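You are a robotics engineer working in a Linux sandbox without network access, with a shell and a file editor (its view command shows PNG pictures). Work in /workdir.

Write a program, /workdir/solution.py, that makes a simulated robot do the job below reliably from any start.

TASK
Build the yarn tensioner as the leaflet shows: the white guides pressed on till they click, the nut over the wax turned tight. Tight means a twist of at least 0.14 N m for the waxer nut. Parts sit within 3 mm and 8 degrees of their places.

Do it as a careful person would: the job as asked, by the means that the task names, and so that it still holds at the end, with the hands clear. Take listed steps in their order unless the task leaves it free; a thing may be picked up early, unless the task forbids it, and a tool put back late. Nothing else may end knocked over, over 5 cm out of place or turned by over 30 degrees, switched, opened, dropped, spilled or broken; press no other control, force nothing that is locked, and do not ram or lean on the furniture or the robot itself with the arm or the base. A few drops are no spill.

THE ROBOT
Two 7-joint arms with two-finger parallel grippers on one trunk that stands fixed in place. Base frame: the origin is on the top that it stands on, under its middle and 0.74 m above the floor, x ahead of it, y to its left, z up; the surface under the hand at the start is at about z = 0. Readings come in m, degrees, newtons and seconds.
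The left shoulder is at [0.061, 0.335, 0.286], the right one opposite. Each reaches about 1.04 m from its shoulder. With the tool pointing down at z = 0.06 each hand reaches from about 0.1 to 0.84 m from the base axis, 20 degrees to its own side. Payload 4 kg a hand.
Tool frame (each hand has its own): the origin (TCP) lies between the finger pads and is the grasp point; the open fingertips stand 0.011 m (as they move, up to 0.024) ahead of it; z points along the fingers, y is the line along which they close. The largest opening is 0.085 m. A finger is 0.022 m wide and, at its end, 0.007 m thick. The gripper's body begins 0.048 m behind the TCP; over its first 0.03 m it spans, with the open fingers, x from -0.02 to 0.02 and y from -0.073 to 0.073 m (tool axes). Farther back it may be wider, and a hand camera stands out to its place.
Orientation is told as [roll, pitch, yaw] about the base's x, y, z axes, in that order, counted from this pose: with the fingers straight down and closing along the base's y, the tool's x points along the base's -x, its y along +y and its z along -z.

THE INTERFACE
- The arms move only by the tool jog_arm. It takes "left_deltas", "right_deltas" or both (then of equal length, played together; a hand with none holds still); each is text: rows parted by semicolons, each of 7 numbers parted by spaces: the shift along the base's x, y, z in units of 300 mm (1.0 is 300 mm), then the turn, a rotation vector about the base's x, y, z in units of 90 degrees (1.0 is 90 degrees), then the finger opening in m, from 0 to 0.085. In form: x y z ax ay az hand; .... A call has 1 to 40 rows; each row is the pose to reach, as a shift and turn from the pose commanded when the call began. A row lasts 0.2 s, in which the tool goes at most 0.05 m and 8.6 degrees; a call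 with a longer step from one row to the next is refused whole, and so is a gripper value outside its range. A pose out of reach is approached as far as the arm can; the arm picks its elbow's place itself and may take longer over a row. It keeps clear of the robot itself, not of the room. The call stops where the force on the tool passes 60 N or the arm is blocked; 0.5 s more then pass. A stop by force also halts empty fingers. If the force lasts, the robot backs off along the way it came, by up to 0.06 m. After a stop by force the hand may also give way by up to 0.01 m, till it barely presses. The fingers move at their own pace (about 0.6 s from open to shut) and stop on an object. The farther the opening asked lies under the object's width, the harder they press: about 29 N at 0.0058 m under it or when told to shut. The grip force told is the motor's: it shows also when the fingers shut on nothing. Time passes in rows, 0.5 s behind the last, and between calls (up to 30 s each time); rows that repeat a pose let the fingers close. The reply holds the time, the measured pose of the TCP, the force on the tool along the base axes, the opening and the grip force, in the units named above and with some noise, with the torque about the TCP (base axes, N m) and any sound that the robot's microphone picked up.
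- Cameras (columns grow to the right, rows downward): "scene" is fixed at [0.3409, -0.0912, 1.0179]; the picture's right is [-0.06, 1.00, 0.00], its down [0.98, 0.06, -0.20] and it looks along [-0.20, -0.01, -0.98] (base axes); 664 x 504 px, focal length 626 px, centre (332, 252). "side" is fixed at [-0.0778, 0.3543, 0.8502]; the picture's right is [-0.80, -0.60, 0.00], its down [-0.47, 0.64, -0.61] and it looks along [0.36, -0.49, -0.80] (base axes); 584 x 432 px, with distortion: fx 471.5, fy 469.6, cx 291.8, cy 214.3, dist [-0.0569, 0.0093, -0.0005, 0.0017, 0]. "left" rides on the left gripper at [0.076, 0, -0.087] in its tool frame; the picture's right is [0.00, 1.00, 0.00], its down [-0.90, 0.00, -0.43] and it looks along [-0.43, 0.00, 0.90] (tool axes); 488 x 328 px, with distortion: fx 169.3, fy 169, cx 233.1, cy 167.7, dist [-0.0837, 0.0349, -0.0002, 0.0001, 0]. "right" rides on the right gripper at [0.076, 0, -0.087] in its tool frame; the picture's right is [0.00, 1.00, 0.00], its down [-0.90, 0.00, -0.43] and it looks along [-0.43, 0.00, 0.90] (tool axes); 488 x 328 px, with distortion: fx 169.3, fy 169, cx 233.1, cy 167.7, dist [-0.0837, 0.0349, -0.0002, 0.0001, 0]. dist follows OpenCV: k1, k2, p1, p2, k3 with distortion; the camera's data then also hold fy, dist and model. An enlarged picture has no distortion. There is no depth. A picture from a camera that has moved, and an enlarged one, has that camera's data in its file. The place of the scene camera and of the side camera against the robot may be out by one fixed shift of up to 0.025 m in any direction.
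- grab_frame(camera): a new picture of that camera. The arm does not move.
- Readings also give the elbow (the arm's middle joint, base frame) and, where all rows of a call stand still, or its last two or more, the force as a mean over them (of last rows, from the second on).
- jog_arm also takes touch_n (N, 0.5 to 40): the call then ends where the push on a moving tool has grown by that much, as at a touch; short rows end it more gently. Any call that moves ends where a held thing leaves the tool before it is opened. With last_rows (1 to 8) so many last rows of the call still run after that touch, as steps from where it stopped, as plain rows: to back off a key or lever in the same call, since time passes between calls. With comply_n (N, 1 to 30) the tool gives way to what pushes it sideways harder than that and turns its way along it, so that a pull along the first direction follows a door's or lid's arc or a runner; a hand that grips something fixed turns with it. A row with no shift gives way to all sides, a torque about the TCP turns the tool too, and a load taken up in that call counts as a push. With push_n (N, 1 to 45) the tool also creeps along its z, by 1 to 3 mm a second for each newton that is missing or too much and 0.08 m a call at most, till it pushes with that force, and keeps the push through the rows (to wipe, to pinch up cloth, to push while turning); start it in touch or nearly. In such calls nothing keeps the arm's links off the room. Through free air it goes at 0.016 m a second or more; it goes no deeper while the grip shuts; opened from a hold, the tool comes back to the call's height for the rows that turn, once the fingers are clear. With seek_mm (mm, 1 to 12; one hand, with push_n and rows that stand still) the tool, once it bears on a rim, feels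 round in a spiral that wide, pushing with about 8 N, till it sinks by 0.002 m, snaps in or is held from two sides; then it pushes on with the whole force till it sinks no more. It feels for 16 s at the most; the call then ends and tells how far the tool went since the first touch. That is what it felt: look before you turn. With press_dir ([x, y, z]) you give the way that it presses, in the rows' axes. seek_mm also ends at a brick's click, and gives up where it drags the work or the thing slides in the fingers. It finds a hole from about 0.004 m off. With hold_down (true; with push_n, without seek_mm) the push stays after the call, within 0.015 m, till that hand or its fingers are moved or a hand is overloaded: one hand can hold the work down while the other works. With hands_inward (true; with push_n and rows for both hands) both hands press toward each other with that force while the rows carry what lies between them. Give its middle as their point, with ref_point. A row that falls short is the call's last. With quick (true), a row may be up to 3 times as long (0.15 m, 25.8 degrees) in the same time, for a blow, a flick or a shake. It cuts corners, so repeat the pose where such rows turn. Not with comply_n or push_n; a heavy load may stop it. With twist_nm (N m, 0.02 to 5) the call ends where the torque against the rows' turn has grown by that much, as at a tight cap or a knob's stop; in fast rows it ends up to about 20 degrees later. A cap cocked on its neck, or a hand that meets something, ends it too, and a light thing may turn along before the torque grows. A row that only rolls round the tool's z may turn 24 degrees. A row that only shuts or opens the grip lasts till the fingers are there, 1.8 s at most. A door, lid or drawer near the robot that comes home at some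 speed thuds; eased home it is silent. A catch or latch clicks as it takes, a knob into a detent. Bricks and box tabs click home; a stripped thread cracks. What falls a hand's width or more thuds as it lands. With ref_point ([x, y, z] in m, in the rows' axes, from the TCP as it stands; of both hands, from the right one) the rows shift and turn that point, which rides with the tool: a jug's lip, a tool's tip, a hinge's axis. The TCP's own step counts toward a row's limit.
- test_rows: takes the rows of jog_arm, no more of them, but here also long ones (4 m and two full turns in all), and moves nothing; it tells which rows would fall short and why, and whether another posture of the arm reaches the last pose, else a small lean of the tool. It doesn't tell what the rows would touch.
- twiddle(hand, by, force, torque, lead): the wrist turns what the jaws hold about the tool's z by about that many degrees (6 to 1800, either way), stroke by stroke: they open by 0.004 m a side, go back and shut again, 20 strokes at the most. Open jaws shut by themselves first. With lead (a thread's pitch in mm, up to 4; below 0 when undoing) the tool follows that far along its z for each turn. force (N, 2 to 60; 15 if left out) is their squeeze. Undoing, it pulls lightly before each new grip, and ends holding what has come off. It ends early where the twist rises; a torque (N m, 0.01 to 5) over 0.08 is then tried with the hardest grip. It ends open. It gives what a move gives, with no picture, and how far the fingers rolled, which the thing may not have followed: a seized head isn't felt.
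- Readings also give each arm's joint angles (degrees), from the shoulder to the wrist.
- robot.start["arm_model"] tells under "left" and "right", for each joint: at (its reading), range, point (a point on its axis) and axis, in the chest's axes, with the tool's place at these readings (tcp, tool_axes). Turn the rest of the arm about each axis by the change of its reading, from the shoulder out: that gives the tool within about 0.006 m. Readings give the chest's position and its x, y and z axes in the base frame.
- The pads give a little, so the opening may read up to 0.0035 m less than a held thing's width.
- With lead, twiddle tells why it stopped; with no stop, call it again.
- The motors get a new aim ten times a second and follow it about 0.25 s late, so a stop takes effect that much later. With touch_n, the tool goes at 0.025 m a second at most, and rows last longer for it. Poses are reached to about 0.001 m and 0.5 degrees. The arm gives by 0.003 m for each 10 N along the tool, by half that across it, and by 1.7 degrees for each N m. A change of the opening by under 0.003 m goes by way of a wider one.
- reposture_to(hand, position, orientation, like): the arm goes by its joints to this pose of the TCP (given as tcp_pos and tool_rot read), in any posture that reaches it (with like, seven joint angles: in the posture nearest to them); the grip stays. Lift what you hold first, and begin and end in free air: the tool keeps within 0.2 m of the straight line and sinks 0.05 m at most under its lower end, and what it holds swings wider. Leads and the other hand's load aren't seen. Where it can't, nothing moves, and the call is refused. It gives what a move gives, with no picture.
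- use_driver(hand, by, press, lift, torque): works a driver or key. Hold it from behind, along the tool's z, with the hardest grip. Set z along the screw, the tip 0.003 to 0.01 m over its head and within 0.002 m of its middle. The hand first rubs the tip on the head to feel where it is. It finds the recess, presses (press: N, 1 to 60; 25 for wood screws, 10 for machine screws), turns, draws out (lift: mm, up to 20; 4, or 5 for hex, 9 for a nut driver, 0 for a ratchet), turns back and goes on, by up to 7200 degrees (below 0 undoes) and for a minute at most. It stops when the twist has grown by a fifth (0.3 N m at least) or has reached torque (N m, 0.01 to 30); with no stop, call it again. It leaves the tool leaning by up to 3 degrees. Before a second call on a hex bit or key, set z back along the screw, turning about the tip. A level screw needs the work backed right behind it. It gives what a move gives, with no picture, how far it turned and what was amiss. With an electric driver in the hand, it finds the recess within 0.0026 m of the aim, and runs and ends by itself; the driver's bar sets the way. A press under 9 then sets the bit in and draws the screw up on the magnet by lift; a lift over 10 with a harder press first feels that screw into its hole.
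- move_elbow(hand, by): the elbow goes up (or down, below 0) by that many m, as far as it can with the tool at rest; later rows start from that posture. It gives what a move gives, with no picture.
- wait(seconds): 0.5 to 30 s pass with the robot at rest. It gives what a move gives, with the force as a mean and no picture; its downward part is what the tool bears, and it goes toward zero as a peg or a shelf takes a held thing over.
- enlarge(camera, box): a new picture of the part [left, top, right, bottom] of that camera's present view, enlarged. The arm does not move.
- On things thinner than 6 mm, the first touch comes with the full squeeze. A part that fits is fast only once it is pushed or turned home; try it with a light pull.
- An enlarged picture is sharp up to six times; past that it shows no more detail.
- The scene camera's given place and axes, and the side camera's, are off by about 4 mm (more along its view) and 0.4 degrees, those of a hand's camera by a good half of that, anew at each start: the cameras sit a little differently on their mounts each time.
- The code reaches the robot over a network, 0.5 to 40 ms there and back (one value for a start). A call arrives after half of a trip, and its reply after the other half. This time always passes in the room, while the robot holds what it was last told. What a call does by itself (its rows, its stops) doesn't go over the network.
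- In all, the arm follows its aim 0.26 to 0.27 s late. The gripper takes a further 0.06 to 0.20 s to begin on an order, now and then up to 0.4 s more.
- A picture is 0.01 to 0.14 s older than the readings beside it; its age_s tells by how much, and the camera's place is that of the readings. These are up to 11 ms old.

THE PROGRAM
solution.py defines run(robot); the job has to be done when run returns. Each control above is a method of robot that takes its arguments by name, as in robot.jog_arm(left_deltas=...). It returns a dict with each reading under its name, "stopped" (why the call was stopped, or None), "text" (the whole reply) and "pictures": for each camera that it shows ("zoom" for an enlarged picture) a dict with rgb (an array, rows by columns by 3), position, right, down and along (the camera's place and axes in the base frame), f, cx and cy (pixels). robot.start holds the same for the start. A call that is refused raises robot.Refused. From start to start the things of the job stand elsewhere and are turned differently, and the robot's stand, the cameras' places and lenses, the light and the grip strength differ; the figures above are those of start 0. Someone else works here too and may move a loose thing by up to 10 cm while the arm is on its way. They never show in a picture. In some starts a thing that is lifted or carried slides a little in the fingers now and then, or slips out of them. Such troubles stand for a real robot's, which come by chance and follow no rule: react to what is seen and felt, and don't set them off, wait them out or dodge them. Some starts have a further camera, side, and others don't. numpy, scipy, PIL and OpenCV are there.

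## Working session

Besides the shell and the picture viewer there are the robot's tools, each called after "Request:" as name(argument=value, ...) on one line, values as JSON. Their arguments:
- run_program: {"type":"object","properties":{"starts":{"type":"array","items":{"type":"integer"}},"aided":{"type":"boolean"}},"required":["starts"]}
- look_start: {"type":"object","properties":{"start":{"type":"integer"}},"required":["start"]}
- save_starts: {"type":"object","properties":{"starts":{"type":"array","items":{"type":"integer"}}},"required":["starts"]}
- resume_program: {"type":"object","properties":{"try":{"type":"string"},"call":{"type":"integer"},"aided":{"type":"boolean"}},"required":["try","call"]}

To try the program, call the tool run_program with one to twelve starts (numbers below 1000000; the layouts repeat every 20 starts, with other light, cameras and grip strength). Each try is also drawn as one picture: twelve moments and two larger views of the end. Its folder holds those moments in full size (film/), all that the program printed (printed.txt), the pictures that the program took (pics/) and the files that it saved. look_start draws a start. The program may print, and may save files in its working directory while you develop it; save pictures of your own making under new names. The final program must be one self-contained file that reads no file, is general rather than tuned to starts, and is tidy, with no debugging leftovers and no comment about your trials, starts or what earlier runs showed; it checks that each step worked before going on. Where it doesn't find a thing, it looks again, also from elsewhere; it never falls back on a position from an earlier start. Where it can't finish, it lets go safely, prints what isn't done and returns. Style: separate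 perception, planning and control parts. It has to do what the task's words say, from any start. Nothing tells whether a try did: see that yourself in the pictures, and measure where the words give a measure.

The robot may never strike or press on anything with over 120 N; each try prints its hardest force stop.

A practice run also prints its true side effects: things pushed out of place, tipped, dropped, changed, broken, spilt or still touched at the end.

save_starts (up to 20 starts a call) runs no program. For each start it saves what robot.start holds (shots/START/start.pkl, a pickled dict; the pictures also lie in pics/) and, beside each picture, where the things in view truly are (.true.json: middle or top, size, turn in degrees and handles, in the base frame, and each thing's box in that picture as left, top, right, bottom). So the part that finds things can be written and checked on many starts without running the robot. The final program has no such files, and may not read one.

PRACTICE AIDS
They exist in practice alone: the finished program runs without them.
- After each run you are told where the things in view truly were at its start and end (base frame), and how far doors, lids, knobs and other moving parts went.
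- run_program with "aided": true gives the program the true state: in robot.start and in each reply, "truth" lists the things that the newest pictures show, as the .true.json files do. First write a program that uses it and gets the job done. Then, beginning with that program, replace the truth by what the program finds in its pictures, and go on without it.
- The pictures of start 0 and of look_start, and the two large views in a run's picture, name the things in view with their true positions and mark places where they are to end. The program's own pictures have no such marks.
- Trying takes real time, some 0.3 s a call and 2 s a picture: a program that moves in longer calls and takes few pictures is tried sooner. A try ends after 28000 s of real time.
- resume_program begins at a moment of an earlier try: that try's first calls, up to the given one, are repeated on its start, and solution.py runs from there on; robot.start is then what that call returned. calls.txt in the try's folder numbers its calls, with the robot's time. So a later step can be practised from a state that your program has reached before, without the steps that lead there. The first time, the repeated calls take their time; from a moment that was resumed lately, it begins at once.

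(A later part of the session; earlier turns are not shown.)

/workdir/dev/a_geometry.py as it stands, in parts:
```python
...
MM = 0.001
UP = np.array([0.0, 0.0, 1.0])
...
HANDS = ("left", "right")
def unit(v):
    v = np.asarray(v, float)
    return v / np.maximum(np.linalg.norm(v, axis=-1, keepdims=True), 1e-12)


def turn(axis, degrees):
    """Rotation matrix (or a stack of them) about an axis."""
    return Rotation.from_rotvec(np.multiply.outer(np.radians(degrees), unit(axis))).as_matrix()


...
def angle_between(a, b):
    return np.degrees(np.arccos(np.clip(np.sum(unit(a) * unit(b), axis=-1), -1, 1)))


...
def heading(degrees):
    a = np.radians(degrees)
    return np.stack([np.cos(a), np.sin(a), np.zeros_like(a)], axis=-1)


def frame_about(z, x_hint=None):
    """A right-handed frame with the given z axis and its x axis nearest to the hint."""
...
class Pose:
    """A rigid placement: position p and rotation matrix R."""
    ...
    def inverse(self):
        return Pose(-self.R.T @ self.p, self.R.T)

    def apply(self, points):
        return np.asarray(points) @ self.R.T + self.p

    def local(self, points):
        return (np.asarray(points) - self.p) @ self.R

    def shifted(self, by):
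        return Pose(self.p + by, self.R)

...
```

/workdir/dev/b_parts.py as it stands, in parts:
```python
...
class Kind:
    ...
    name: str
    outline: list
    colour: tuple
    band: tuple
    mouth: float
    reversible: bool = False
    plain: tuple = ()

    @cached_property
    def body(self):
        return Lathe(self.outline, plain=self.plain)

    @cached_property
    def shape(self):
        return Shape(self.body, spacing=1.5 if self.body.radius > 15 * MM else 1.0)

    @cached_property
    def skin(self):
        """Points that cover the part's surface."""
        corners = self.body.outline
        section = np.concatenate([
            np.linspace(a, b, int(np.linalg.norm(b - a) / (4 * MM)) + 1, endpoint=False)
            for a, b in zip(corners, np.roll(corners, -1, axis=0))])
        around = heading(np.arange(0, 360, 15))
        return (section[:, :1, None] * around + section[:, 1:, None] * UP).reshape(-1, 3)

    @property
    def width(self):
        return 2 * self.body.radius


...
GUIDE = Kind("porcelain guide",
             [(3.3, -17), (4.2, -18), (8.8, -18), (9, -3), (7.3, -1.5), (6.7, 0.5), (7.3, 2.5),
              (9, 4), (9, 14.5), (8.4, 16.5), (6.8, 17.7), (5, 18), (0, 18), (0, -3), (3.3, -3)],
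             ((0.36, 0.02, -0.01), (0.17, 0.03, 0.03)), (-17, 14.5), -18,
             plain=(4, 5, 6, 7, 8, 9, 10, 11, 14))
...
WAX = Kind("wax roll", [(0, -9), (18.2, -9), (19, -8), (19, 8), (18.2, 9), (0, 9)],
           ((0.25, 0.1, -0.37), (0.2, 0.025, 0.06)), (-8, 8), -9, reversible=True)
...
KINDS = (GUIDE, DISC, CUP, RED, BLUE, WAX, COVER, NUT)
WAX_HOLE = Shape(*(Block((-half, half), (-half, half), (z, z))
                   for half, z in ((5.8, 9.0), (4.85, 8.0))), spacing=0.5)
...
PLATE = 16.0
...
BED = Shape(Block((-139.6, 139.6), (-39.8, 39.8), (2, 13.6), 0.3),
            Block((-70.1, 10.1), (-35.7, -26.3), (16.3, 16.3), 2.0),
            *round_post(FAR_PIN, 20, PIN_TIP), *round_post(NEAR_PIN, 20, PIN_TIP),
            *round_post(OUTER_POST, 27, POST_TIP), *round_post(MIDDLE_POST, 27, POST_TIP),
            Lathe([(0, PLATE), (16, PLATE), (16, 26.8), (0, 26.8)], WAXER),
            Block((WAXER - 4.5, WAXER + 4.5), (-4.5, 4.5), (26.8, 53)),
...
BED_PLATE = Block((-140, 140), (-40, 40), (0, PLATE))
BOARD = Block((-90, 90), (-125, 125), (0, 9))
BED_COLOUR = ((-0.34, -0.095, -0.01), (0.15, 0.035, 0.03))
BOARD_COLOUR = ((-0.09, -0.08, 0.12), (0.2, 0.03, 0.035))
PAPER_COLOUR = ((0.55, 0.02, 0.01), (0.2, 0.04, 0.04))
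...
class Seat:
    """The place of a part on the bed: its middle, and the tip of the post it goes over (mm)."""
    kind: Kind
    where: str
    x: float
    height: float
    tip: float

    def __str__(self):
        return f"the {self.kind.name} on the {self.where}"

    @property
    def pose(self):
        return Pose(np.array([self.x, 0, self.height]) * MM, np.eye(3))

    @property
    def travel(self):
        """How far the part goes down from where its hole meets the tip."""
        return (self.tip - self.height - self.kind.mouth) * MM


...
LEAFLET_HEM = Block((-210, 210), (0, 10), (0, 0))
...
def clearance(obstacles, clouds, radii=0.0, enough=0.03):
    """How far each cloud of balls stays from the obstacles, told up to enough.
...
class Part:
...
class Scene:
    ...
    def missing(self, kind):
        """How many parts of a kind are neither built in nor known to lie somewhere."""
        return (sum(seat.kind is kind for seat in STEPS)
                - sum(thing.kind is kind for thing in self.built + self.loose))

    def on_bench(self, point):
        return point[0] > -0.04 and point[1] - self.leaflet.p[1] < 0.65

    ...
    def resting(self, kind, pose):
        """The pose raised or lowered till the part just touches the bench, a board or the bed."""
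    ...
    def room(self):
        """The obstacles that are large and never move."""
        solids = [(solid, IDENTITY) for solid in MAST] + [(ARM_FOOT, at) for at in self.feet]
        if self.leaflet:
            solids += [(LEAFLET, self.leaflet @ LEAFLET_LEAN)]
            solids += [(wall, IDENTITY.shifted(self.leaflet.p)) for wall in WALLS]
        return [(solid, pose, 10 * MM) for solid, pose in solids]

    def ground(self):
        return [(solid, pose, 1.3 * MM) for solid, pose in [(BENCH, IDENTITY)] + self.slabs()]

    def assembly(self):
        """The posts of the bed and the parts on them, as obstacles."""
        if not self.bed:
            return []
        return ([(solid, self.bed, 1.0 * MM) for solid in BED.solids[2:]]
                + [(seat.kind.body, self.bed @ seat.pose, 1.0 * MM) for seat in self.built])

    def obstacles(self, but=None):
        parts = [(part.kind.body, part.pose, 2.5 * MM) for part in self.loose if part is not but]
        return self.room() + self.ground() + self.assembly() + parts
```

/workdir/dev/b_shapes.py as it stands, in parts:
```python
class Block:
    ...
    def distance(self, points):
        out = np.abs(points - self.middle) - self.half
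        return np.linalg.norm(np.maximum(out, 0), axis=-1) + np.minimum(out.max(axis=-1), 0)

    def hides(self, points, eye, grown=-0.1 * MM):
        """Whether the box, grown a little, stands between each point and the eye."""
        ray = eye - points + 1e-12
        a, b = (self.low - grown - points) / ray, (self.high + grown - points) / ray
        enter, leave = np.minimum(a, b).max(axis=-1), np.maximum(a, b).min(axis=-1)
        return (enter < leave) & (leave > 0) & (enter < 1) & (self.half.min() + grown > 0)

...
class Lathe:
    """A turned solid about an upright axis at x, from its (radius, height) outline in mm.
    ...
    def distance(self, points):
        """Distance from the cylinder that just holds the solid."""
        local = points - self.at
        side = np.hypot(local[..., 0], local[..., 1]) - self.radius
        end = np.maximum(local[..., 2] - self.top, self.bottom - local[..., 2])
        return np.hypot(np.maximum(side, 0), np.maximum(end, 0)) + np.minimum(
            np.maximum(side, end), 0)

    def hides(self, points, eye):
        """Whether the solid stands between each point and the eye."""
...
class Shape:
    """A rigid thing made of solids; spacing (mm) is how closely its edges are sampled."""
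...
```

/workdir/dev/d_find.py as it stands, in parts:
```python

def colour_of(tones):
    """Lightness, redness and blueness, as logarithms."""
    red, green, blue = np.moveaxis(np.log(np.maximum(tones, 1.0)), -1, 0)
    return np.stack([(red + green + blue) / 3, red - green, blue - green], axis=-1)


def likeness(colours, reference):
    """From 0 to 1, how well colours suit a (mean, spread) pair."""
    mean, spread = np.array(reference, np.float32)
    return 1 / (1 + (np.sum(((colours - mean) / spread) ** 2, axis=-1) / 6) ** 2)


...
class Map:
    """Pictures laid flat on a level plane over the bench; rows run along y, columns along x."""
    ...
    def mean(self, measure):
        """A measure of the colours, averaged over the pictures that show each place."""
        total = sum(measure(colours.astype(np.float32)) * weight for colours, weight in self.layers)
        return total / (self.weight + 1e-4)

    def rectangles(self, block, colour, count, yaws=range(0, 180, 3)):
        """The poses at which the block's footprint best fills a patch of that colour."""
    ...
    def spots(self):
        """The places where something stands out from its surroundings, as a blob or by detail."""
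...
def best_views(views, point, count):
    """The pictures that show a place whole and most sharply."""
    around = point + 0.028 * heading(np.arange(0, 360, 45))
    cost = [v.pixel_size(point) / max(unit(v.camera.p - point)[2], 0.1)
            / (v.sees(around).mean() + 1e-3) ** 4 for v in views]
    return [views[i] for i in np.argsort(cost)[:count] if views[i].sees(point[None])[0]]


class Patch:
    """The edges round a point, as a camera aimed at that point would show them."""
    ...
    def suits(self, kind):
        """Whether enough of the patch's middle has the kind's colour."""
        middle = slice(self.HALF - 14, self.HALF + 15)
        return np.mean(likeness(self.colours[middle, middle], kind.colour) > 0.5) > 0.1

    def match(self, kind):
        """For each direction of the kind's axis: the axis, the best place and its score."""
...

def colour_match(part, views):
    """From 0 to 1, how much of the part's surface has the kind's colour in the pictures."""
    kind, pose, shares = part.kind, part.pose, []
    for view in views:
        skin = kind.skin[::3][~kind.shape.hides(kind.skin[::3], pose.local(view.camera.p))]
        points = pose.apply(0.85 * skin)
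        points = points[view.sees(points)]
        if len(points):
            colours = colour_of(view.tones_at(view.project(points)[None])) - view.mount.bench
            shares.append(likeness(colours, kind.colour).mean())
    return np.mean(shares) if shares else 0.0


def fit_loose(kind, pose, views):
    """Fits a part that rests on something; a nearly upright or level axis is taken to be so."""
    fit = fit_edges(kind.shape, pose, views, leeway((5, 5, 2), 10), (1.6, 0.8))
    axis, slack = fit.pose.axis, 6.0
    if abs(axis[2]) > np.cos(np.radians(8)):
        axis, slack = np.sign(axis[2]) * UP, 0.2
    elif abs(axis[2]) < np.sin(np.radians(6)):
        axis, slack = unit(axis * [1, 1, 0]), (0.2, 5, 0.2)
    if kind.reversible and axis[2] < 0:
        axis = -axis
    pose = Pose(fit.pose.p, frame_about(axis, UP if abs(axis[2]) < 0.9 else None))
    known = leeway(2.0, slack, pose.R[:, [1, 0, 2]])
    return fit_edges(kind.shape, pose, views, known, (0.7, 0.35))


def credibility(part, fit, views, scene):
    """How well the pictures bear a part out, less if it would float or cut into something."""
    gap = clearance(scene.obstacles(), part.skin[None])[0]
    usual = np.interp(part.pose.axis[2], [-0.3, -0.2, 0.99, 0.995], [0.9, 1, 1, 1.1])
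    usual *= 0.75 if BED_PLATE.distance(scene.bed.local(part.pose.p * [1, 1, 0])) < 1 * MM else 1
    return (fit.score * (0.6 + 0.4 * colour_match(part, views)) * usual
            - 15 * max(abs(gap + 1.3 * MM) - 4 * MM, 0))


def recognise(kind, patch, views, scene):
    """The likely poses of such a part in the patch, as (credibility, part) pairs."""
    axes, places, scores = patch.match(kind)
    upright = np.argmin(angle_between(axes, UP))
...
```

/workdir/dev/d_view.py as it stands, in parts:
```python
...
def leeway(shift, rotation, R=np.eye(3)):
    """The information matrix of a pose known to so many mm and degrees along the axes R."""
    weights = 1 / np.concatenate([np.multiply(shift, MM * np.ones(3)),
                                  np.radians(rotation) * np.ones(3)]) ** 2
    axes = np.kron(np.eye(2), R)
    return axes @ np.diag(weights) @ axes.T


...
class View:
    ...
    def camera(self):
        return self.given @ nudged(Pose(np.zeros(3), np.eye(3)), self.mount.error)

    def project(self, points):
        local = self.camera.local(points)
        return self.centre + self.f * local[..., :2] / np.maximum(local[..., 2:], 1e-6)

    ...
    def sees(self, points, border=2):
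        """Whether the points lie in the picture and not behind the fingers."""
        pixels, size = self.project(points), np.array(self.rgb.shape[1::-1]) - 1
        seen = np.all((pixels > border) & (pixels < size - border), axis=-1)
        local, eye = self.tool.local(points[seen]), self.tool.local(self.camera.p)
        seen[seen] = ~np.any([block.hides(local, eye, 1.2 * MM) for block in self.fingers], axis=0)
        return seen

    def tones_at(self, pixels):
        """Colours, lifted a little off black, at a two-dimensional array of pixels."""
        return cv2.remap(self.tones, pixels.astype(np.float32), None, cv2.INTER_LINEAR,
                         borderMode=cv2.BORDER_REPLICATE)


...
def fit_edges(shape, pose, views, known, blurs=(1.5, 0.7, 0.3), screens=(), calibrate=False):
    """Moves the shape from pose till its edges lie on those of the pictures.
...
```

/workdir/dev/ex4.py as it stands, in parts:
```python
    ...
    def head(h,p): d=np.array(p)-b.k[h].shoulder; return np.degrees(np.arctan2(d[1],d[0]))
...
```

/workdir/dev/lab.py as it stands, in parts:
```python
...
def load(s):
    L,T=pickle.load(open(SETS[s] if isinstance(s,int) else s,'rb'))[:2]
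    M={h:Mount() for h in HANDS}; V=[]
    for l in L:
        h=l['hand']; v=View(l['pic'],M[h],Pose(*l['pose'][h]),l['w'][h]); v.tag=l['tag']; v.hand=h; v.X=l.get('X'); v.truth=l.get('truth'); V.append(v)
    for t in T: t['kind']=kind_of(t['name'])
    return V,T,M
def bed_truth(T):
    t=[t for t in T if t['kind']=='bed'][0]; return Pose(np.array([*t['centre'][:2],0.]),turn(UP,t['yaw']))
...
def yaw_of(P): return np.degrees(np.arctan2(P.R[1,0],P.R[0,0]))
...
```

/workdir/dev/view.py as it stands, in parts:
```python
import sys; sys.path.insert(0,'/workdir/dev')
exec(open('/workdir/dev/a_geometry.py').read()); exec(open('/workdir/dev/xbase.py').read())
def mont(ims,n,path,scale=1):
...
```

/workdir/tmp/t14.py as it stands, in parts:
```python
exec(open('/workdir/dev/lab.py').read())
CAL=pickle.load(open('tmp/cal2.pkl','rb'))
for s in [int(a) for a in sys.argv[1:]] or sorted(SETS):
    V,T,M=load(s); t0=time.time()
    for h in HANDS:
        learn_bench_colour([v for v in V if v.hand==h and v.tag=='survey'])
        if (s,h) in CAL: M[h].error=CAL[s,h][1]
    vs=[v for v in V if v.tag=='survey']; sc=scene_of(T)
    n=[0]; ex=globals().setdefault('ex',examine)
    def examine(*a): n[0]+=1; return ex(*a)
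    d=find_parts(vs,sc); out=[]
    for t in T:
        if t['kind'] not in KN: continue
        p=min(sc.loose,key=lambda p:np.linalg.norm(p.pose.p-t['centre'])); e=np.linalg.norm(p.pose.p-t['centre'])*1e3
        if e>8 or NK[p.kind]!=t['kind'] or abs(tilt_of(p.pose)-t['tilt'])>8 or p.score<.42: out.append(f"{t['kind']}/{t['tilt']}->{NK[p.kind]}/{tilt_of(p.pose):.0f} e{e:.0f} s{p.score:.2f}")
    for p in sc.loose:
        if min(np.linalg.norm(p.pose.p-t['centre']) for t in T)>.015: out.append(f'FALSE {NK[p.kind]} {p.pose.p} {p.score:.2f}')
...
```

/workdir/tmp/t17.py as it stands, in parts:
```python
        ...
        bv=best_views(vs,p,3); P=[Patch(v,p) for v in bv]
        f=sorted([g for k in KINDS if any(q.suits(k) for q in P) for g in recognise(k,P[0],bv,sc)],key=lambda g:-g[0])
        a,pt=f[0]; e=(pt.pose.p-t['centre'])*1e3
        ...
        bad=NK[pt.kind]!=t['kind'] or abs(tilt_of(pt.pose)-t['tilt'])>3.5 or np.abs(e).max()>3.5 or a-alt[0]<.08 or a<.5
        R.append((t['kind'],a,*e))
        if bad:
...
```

View /workdir/tmp/a.png

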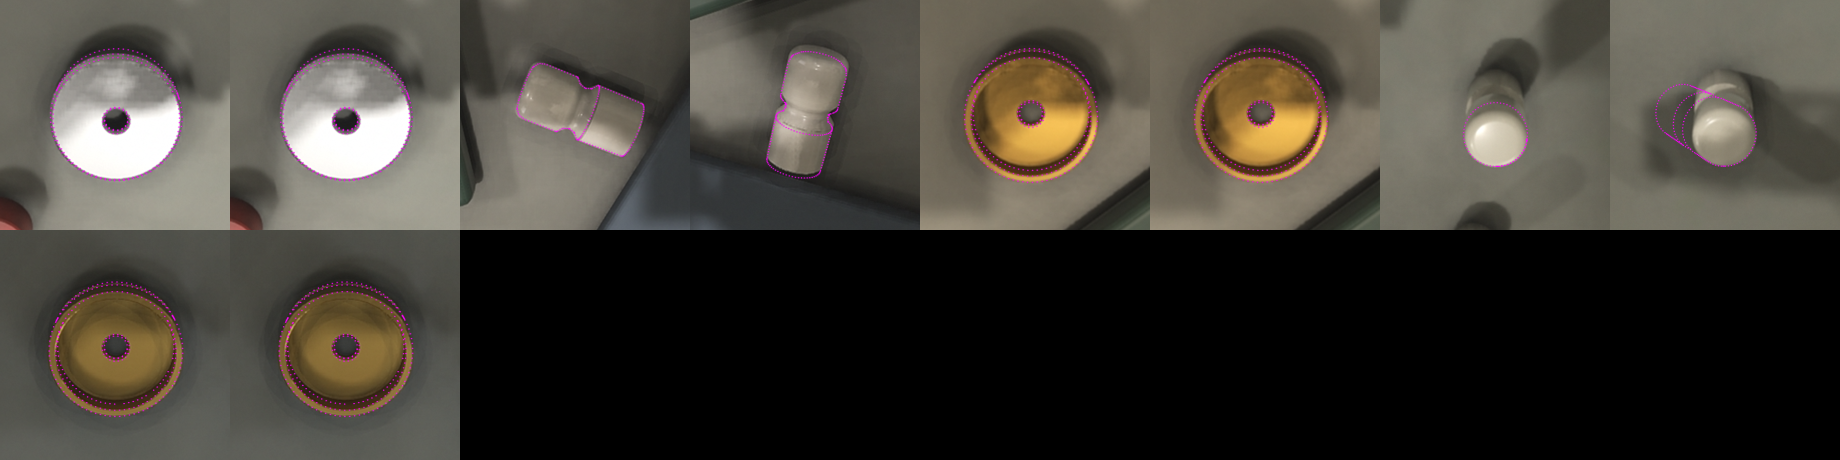

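View /workdir/tmp/b.png

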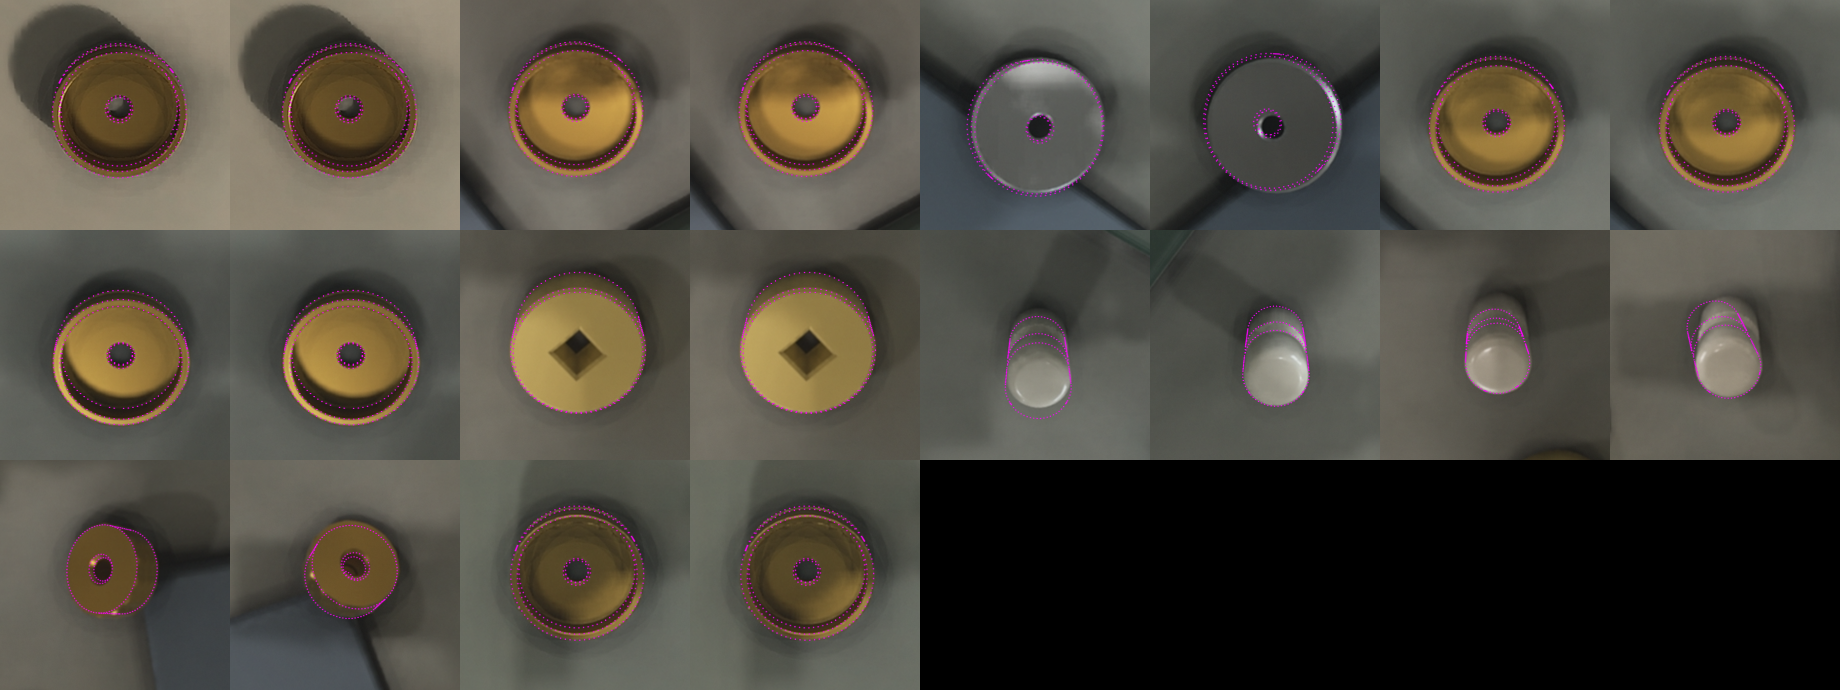

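```bash
cd /workdir; cat > tmp/t18.py <<'E'
exec(open('/workdir/dev/lab.py').read())
CAL=pickle.load(open('tmp/cal2.pkl','rb'))
for s in range(16):
    print(s,[ (h,(CAL[s,h][1]*1e3).round(1).tolist()) if (s,h) in CAL else None for h in HANDS])
V,T,M=load(13); print(bed_truth(T).p,[(v.tag[:8],v.hand[0]) for v in V if v.tag!='survey'])
import json
for s in range(20):
    T=json.load(open(glob.glob(f'shots/{s}/pics/*scene.true.json')[0])); T=T if isinstance(T,list) else T['things']
    b=[t for t in T if 'bed' in t['name']]; print(s,b[0]['centre'][:2],b[0]['yaw'],len(T),end=' | ')
E
python tmp/t18.py
```

```text
0 [('left', [0.2, 2.6, -0.3, -3.2, 5.8, 1.9]), None]
1 [('left', [-0.6, 1.5, 2.2, -2.4, 3.8, -0.2]), ('right', [-3.7, 0.5, -0.7, 0.7, 7.8, 2.4])]
2 [('left', [-0.8, -0.4, 0.6, -1.7, 4.9, -2.1]), ('right', [0.1, -0.9, 0.6, -0.8, -4.1, -2.2])]
3 [('left', [-1.2, -2.3, -3.2, -2.3, 2.1, -0.6]), ('right', [-1.2, 1.6, -0.1, -0.3, -1.1, -0.4])]
4 [('left', [1.1, -1.9, -2.0, -8.1, -0.2, 1.1]), ('right', [-1.2, 2.2, -1.2, 2.9, -0.8, -0.1])]
5 [('left', [0.3, -1.5, -3.2, -1.0, 1.6, -0.2]), ('right', [-0.1, -3.1, -0.8, -1.6, 0.6, -0.4])]
6 [('left', [0.8, -0.7, 0.9, -4.9, -2.2, 3.4]), ('right', [-2.1, -1.1, 0.4, 3.1, 0.7, -1.1])]
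7 [('left', [-0.3, -2.1, -3.8, -7.7, 3.3, 1.4]), ('right', [-1.9, -3.5, -3.2, -1.5, 2.7, -4.3])]
8 [('left', [2.5, 0.1, 2.7, 2.2, -5.8, -2.1]), ('right', [0.8, 1.5, 1.3, 3.7, -0.1, -0.0])]
9 [('left', [0.6, -0.2, -1.0, -1.3, 3.4, 0.5]), ('right', [-2.2, 0.8, -0.9, -7.6, 0.9, 2.2])]
10 [('left', [-0.3, -0.9, 1.4, -1.7, -0.7, -0.9]), ('right', [-0.7, 0.3, 0.5, 2.5, -4.9, -1.1])]
11 [('left', [0.5, 0.0, 1.5, -7.6, -0.7, -3.5]), ('right', [0.2, -2.0, -1.3, -6.2, -3.3, -1.7])]
12 [('left', [-3.3, -0.3, -1.4, -3.7, 1.9, 0.4]), ('right', [-1.7, 1.9, -2.5, 0.5, -0.5, 0.1])]
13 [None, None]
14 [('left', [-2.0, 1.9, 1.9, -4.2, -1.1, 0.7]), ('right', [2.5, -2.7, 1.7, -2.0, -0.5, -0.4])]
15 [('left', [-1.6, 0.9, -0.6, -1.7, 2.7, 0.1]), ('right', [-1.7, 1.2, 3.1, 2.1, 1.4, 1.2])]
[ 0.31 -0.27  0.  ] [('start', 'l'), ('start', 'r'), ('steel te', 'l'), ('steel te', 'l'), ('brass te', 'l'), ('red tens', 'l'), ('steel te', 'l'), ('brass te', 'l'), ('blue ten', 'l'), ('porcelai', 'l'), ('porcelai', 'l'), ('wax roll', 'r'), ('porcelai', 'r'), ('porcelai', 'r'), ('waxer nu', 'r'), ('waxer nu', 'r'), ('bed', 'r'), ('bedz', 'r'), ('bed', 'r'), ('bedz', 'r'), ('bed', 'r'), ('bedz', 'r')]
0 [0.181, -0.085] -58.0 15 | 1 [0.345, -0.01] -90.0 15 | 2 [0.231, -0.098] 127.0 15 | 3 [0.321, -0.028] -89.0 15 | 4 [0.315, -0.082] -90.0 15 | 5 [0.333, -0.049] -14.0 15 | 6 [0.176, -0.188] 165.0 15 | 7 [0.234, -0.203] 173.0 15 | 8 [0.218, -0.075] 60.0 15 | 9 [0.295, -0.01] -90.0 15 | 10 [0.239, 0.011] -92.0 15 | 11 [0.327, -0.027] 89.0 15 | 12 [0.227, -0.032] -22.0 15 | 13 [0.314, -0.266] -175.0 15 | 14 [0.298, -0.17] -91.0 15 | 15 [0.209, 0.069] 174.0 15 | 16 [0.306, -0.005] -86.0 15 | 17 [0.198, -0.053] -180.0 15 | 18 [0.379, -0.03] 32.0 15 | 19 [0.175, -0.135] -3.0 14 | 
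```

```bash
cd /workdir; df -h . | tail -1; python - <<'E'
s=open('dev/d_find.py').read()
i=s.index('def colour_match')
s=s[:i]+'''def colour_match(part, views):
    """From 0 to 1, how much of the part's surface has the kind's colour in the pictures."""
    kind, pose, shares = part.kind, part.pose, []
    for view in views:
        skin = kind.skin[::3][~kind.shape.hides(kind.skin[::3], pose.local(view.camera.p))]
        points = pose.apply(0.85 * skin)
        points = points[view.sees(points)]
        if len(points):
            colours = colour_of(view.tones_at(view.project(points)[None])) - view.mount.bench
            shares.append(likeness(colours, kind.colour).mean())
    return np.mean(shares) if shares else 0.0


def hole_at_foot(pose, views):
    """Above zero if the pictures show a guide's hole at its foot, below zero if at its head."""
    evidence, circle = 0.0, heading(np.arange(0, 360, 30))
    for view, end in product(views, (-1, 1)):
        middle = pose.p + end * GUIDE.body.top * pose.axis
        facing = end * pose.axis @ unit(view.camera.p - middle)
        if facing > 0.25 and view.sees(middle[None])[0]:
            rings = middle + np.multiply.outer([1.7 * MM, 5.8 * MM], circle @ pose.R.T)
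            inner, outer = np.median(colour_of(view.tones_at(view.project(rings)))[..., 0], axis=1)
            evidence -= end * facing * np.clip((outer - inner) / HOLE_SHADE - 1, -1, 1)
    return evidence


def squared(pose, views):
    """The wax roll's pose, spun till its x axis runs along a side of its square hole."""
    fits = [fit_edges(WAX_HOLE, pose @ spun(spin), views, leeway(0.5, (0.5, 0.5, 8), pose.R),
                      (0.6, 0.3, 0.2)) for spin in range(-45, 45, 15)]
    best = max(fits, key=lambda fit: fit.score)
    return Pose(pose.p, frame_about(pose.axis, best.pose.R[:, 0]))


def fit_loose(kind, pose, views):
    """Fits a part that rests on something; a nearly upright or level axis is taken to be so."""
    known = leeway((5, 5, 2), 0.2 if pose.axis[2] == 1 else 10)
    fit = fit_edges(kind.shape, pose, views, known, (1.6, 0.8))
    axis, slack = fit.pose.axis, 6.0
    if abs(axis[2]) > np.cos(np.radians(7)):
        axis, slack = np.sign(axis[2]) * UP, 0.2
    elif abs(axis[2]) < np.sin(np.radians(6)):
        axis, slack = unit(axis * [1, 1, 0]), (0.2, 5, 0.2)
    if kind.reversible and axis[2] < 0 or kind is GUIDE and hole_at_foot(fit.pose, views) < -0.2:
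        axis = -axis
    pose = Pose(fit.pose.p, frame_about(axis, UP if abs(axis[2]) < 0.9 else None))
    known = leeway(2.0, slack, pose.R[:, [1, 0, 2]])
    return fit_edges(kind.shape, pose, views, known, (0.7, 0.35))


def plausibility(part, scene):
    """About 1 for a part that can lie like that; less if it would float, sink in or topple."""
    gaps = clearance(scene.obstacles(but=part), part.skin[:, None]) + 1.3 * MM
    bearing = part.skin[gaps < gaps.min() + 2.5 * MM] - part.pose.p
    overhang = (bearing @ heading(np.arange(0, 360, 20)).T).min(axis=0).max()
    on_bed = BED_PLATE.distance(scene.bed.local(part.pose.p * [1, 1, 0])) < 1 * MM
    return (np.interp(abs(gaps.min()), [4 * MM, 20 * MM], [1, 0.5])
            * np.interp(overhang, [2 * MM, 6 * MM], [1, 0.8]) * (0.75 if on_bed else 1)
            * np.interp(part.pose.axis[2], [-0.3, -0.2, 0.99, 0.995], [0.9, 1, 1, 1.08]))


def recognise(kind, patch, views, scene):
    """Parts of this kind at the poses that the patch suggests, each with its credibility."""
    axes, places, scores = patch.match(kind)
    upright = np.argmin(angle_between(axes, UP))
    tries = [(UP, places[upright])] if scores[upright] > max(0.55 * scores.max(), 0.12) else []
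    for i in np.argsort(-scores):
        if len(tries) == 4 or scores[i] < max(0.8 * scores.max(), 0.15):
            break
        if all(angle_between(axes[i], axis) > (8 if axis is UP else 22) for axis, _ in tries):
            tries.append((axes[i], places[i]))
    for axis, place in tries:
        pose, ray = Pose(place, frame_about(axis)), place - patch.eye
        for _ in range(2):
            pose = pose.shifted(ray * (scene.resting(kind, pose).p - pose.p)[2] / ray[2])
        fit = fit_loose(kind, pose, views)
        part = Part(kind, fit.pose)
        part.credibility = (fit.score * (0.6 + 0.4 * colour_match(part, views))
                            * plausibility(part, scene))
        yield part


def examine(point, views, scene, kinds, patch_count=1):
    """The likeliest part of these kinds near a point, or None if nothing suggests one."""
    views = best_views(views, point, 3)
    patches = [Patch(view, point) for view in views]
    found = [part for kind in kinds if any(patch.suits(kind) for patch in patches)
             for patch in patches[:patch_count] for part in recognise(kind, patch, views, scene)]
    return max(found, key=lambda part: part.credibility, default=None)


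def find_parts(views, scene):
    """Adds the missing parts that these pictures show to the scene; returns doubtful places."""
    kinds, guesses = [kind for kind in KINDS if scene.missing(kind) > 0], []
    for spot in Map(views, 12 * MM).spots():
        taken = scene.obstacles() + [(part.kind.body, part.pose, 8 * MM)
                                     for part in guesses if part.credibility > 0.5]
        if scene.on_bench(spot) and clearance(taken, spot[None, None] + UP * 7 * MM)[0] > 0:
            part = examine(spot, views, scene, kinds)
            guesses += [part] if part else []
    doubtful = []
    for part in sorted(guesses, key=lambda guess: -guess.credibility):
        if any(part.overlaps(other) for other in scene.loose):
            continue
        if part.credibility > 0.3 and scene.missing(part.kind) > 0:
            scene.loose.append(part)
        elif all(np.linalg.norm(part.pose.p - place) > 0.02 for place in doubtful):
            doubtful.append(part.pose.p)
    return doubtful


def flat(shift, sink, rotation):
    """The leeway of something that lies flat: mm across, mm in height, degrees about upright."""
    return leeway((shift, shift, sink), (0.2, 0.2, rotation))


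def find_leaflet(views):
    found = Map(views, 0.0).rectangles(LEAFLET_HEM, PAPER_COLOUR, 1, range(-110, -69))
    return found[0] if found else None


def find_boards(views):
    return [fit_edges(Shape(BOARD, spacing=8), pose, best_views(views, pose.p, 6),
                      flat(6, 0.1, 2), (4, 2, 1)).pose
            for pose in Map(views, 9 * MM).rectangles(BOARD, BOARD_COLOUR, 2)]


def find_bed(views, scene):
    """The bed's pose from no knowledge of it, or None."""
    fits = [fit_edges(scene.bed_shape(), pose @ spun(way), best_views(views, pose.p, 4),
                      flat(8, 0.5, 3), (4, 2, 1))
            for pose in Map(views, PLATE * MM).rectangles(BED_PLATE, BED_COLOUR, 2)
            for way in (0, 180)]
    return max(fits, key=lambda fit: fit.score).pose if fits else None


def fit_bed(views, scene, screens=(), calibrate=False):
    """Measures the bed near where it was last seen, looking wider if it is not quite there."""
    shape = scene.bed_shape()
    fits = []
    for shift, blurs in ((2, (1.2, 0.6, 0.3)), (10, (4, 2.2, 1.2, 0.6, 0.3))):
        if calibrate and shift < 10:
            continue
        fits.append(fit_edges(shape, scene.bed, views, flat(shift, 1.5, shift / 2), blurs,
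                              screens, calibrate))
        if fits[-1].score > 0.55:
            break
    return max(fits, key=lambda fit: fit.score)


def fit_held(load, view):
    """Measures a part in the fingers; load has its last known pose in the tool frame.

    If it is not where it was, it is looked for as having slid or swung between the pads."""
    kind, pose = load.kind, view.tool @ load.pose

    def fit_from(start, slide, swing):
        known = leeway((slide, 0.3, 2 * slide), (0.5, swing, 0.5), frame_about(
            start.axis, np.cross(view.tool.R[:, 1], start.axis)))
        return fit_edges(kind.shape, start, [view], known, (1.2, 0.6, 0.3))

    best = fit_from(pose, 0.7, 2.0)
    if best.score < 0.55:
        fits = [fit_from(Pose(pose.p + view.tool.R[:, 0] * across * MM - UP * down * MM,
                              turn(view.tool.R[:, 1], swing) @ pose.R), 2.0, 8.0)
                for across, down, swing in product((-4, 0, 4), (-3, 2, 7), (-15, 0, 15))]
        best = max([best] + [fit for fit in fits if fit.score > best.score + 0.08],
                   key=lambda fit: fit.score)
    pose = squared(best.pose, [view]) if kind is WAX else best.pose
    return Part(kind, view.tool.inverse() @ pose, best.score)


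def find_on_post(seat, views, scene):
    """The seat's part if it sits on its post at any height, else None."""
    screens, found = [(scene.bed_shape(), scene.bed)], []
    for rise in np.arange(0, seat.travel + 2 * MM, 4 * MM):
        fit = fit_edges(seat.kind.shape, (scene.bed @ seat.pose).shifted(UP * rise), views,
                        leeway((0.5, 0.5, 2.5), (1.5, 1.5, 0.5)), (1.2, 0.6, 0.35), screens)
        part = Part(seat.kind, fit.pose)
        part.credibility = fit.score * (0.6 + 0.4 * colour_match(part, views)) * (
            1.0 if rise else 1.1)
        found.append(part)
    best = max(found, key=lambda part: part.credibility)
    return best if best.credibility > 0.4 else None
'''
s=s.replace('''def colour_of(tones):''','''HOLE_SHADE = 0.12


def colour_of(tones):''')
open('dev/d_find.py','w').write(s)

s=open('dev/b_parts.py').read()
s=s.replace('''    kind: Kind
    pose: Pose

    @property
    def skin(self):
        return self.pose.apply(self.kind.skin)
''','''    """A part at a pose; credibility tells, from 0 to about 1, how well pictures bore it out."""
    kind: Kind
    pose: Pose
    credibility: float = 0.0

    @property
    def skin(self):
        return self.pose.apply(self.kind.skin)

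    def overlaps(self, other):
        core = self.pose.apply(0.6 * self.kind.skin)
        return other.kind.body.distance(other.pose.local(core)).min() < 0
''')
s=s.replace('''    @property
    def travel(self):''','''    @cached_property
    def solid(self):
        return Lathe([(r, z + self.height) for r, z in self.kind.outline], self.x, self.kind.plain)

    @property
    def travel(self):''')
s=s.replace('''    def assembly(self):
        """The posts of the bed and the parts on them, as obstacles."""
        if not self.bed:
            return []
        return ([(solid, self.bed, 1.0 * MM) for solid in BED.solids[2:]]
                + [(seat.kind.body, self.bed @ seat.pose, 1.0 * MM) for seat in self.built])

    def obstacles(self, but=None):
        parts = [(part.kind.body, part.pose, 2.5 * MM) for part in self.loose if part is not but]
        return self.room() + self.ground() + self.assembly() + parts
''','''    def bed_shape(self):
        """The bed with what has been built on it."""
        return Shape(*BED.solids, *(seat.solid for seat in self.built), spacing=BED.spacing / MM)

    def obstacles(self, but=None):
        posts = self.bed_shape().solids[2:] if self.bed else ()
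        return (self.room() + self.ground() + [(solid, self.bed, 1.0 * MM) for solid in posts]
                + [(part.kind.body, part.pose, 2.5 * MM) for part in self.loose if part is not but])
''')
open('dev/b_parts.py','w').write(s)
s=open('dev/a_geometry.py').read().rstrip()+'''


def spun(degrees):
    """The pose that only turns about z."""
    return Pose(np.zeros(3), turn(UP, degrees))


'''
open('dev/a_geometry.py','w').write(s)
E
sed -i 's/p\.score/p.credibility/g' tmp/t14.py
python - <<'E'
s=open('/workdir/tmp/t17.py').read()
s=s.replace("f=sorted([g for k in KINDS if any(q.suits(k) for q in P) for g in recognise(k,P[0],bv,sc)],key=lambda g:-g[0])","f=sorted([(g.credibility,g) for k in KINDS if any(q.suits(k) for q in P) for PP in P for g in recognise(k,PP,bv,sc)],key=lambda g:-g[0])")
s=s.replace("        R.append","""        if t['kind']=='guide': print('   guide',s,t['tilt'],round(hole_at_foot(pt.pose,bv),2),round(a,2))
        if t['kind']=='wax': print('   wax',s,t['tilt'],round((yaw_of(squared(pt.pose,bv))-t['yaw']+45)%90-45,1),round(a,2))
        R.append""")
open('/workdir/tmp/t17.py','w').write(s)
E
export OMP_NUM_THREADS=1; (python tmp/t17.py tmp/a.png 0 1 2 3 4 5 6 7 > tmp/o1 2>&1 & python tmp/t17.py tmp/b.png 8 9 10 11 12 14 15 > tmp/o2 2>&1; wait); cat tmp/o1 tmp/o2 | tr '\n' '|'
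```

```text
/dev/vda        252G  2.1G   80G   3% /
   guide 0 90 0.26 0.51|0 guide 90 2 -> guide 90 [ 0.8 -1.  -3.8] 0.51 (0.44, 'guide', 90) 1.1|   guide 0 0 1.81 0.55|   wax 1 0 0.9 0.74|2 blue 90 2 -> blue 90 [ 1.4 -0.1 -0.3] 0.58 (0.58, 'blue', 90) 1.1|   guide 2 0 1.8 0.73|   guide 2 90 0.0 0.68|   guide 3 0 1.6 0.71|   wax 4 0 -0.7 0.77|   guide 4 0 1.65 0.81|   guide 5 0 1.79 0.78|   guide 5 0 1.79 0.77|   wax 6 0 0.5 0.7|   guide 6 0 1.81 0.59|   guide 6 0 1.8 0.61|   guide 7 0 1.79 0.72|   guide 7 0 1.77 0.76|guide 12 [ 0.72  0.01  0.09 -0.41] [0.09 0.51 0.45 1.45]|disc 12 [ 0.69 -0.64  0.35 -0.65] [0.04 0.99 1.39 1.15]|cup 14 [ 0.73  0.15  0.88 -0.18] [0.02 0.93 1.05 0.85]|red 7 [ 0.68 -0.85  0.09 -1.56] [0.02 0.95 1.08 0.73]|blue 5 [ 0.66  0.82 -0.28 -0.33] [0.03 1.46 0.56 0.9 ]|wax 3 [0.74 0.31 0.15 0.18] [0.03 0.5  0.21 0.4 ]|cover 6 [ 0.64 -0.2  -0.16 -1.16] [0.04 0.94 0.48 0.75]|nut 7 [ 0.76  0.21 -0.19 -0.62] [0.02 0.89 0.68 0.61]|   guide 8 0 1.69 0.75|   guide 8 0 1.39 0.65|   guide 9 0 1.53 0.79|   guide 10 55 1.45 0.71|   guide 10 0 1.68 0.79|   wax 11 0 -0.3 0.73|   guide 11 0 1.7 0.72|   wax 12 17 0.1 0.68|   guide 12 0 1.81 0.68|   wax 15 0 -0.2 0.78|   guide 15 0 1.72 0.78|guide 8 [ 0.74  0.02 -0.2   0.43] [0.05 0.37 0.36 0.63]|disc 9 [ 0.7  -0.59  0.2  -0.22] [0.06 1.45 0.74 0.63]|cup 11 [ 0.71 -0.17 -0.39 -0.38] [0.02 1.03 1.04 0.54]|red 5 [ 0.7  -1.32 -0.11 -0.92] [0.02 1.07 0.73 1.04]|blue 6 [ 0.67  0.05 -0.01 -0.99] [0.02 0.89 0.53 0.95]|wax 3 [0.73 0.61 0.05 0.07] [0.04 0.46 0.5  0.59]|cover 4 [ 0.7  -0.22 -0.06 -0.33] [0.03 0.25 0.25 1.03]|nut 4 [ 0.74  0.34  0.02 -0.94] [0.03 0.34 0.39 0.78]|Traceback (most recent call last):|  File "/workdir/tmp/t17.py", line 28, in <module>|    mont(ims,8,sys.argv[1])|    ~~~~^^^^^^^^^^^^^^^^^^^|  File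 "<string>", line 6, in mont|ValueError: max() iterable argument is empty|
```

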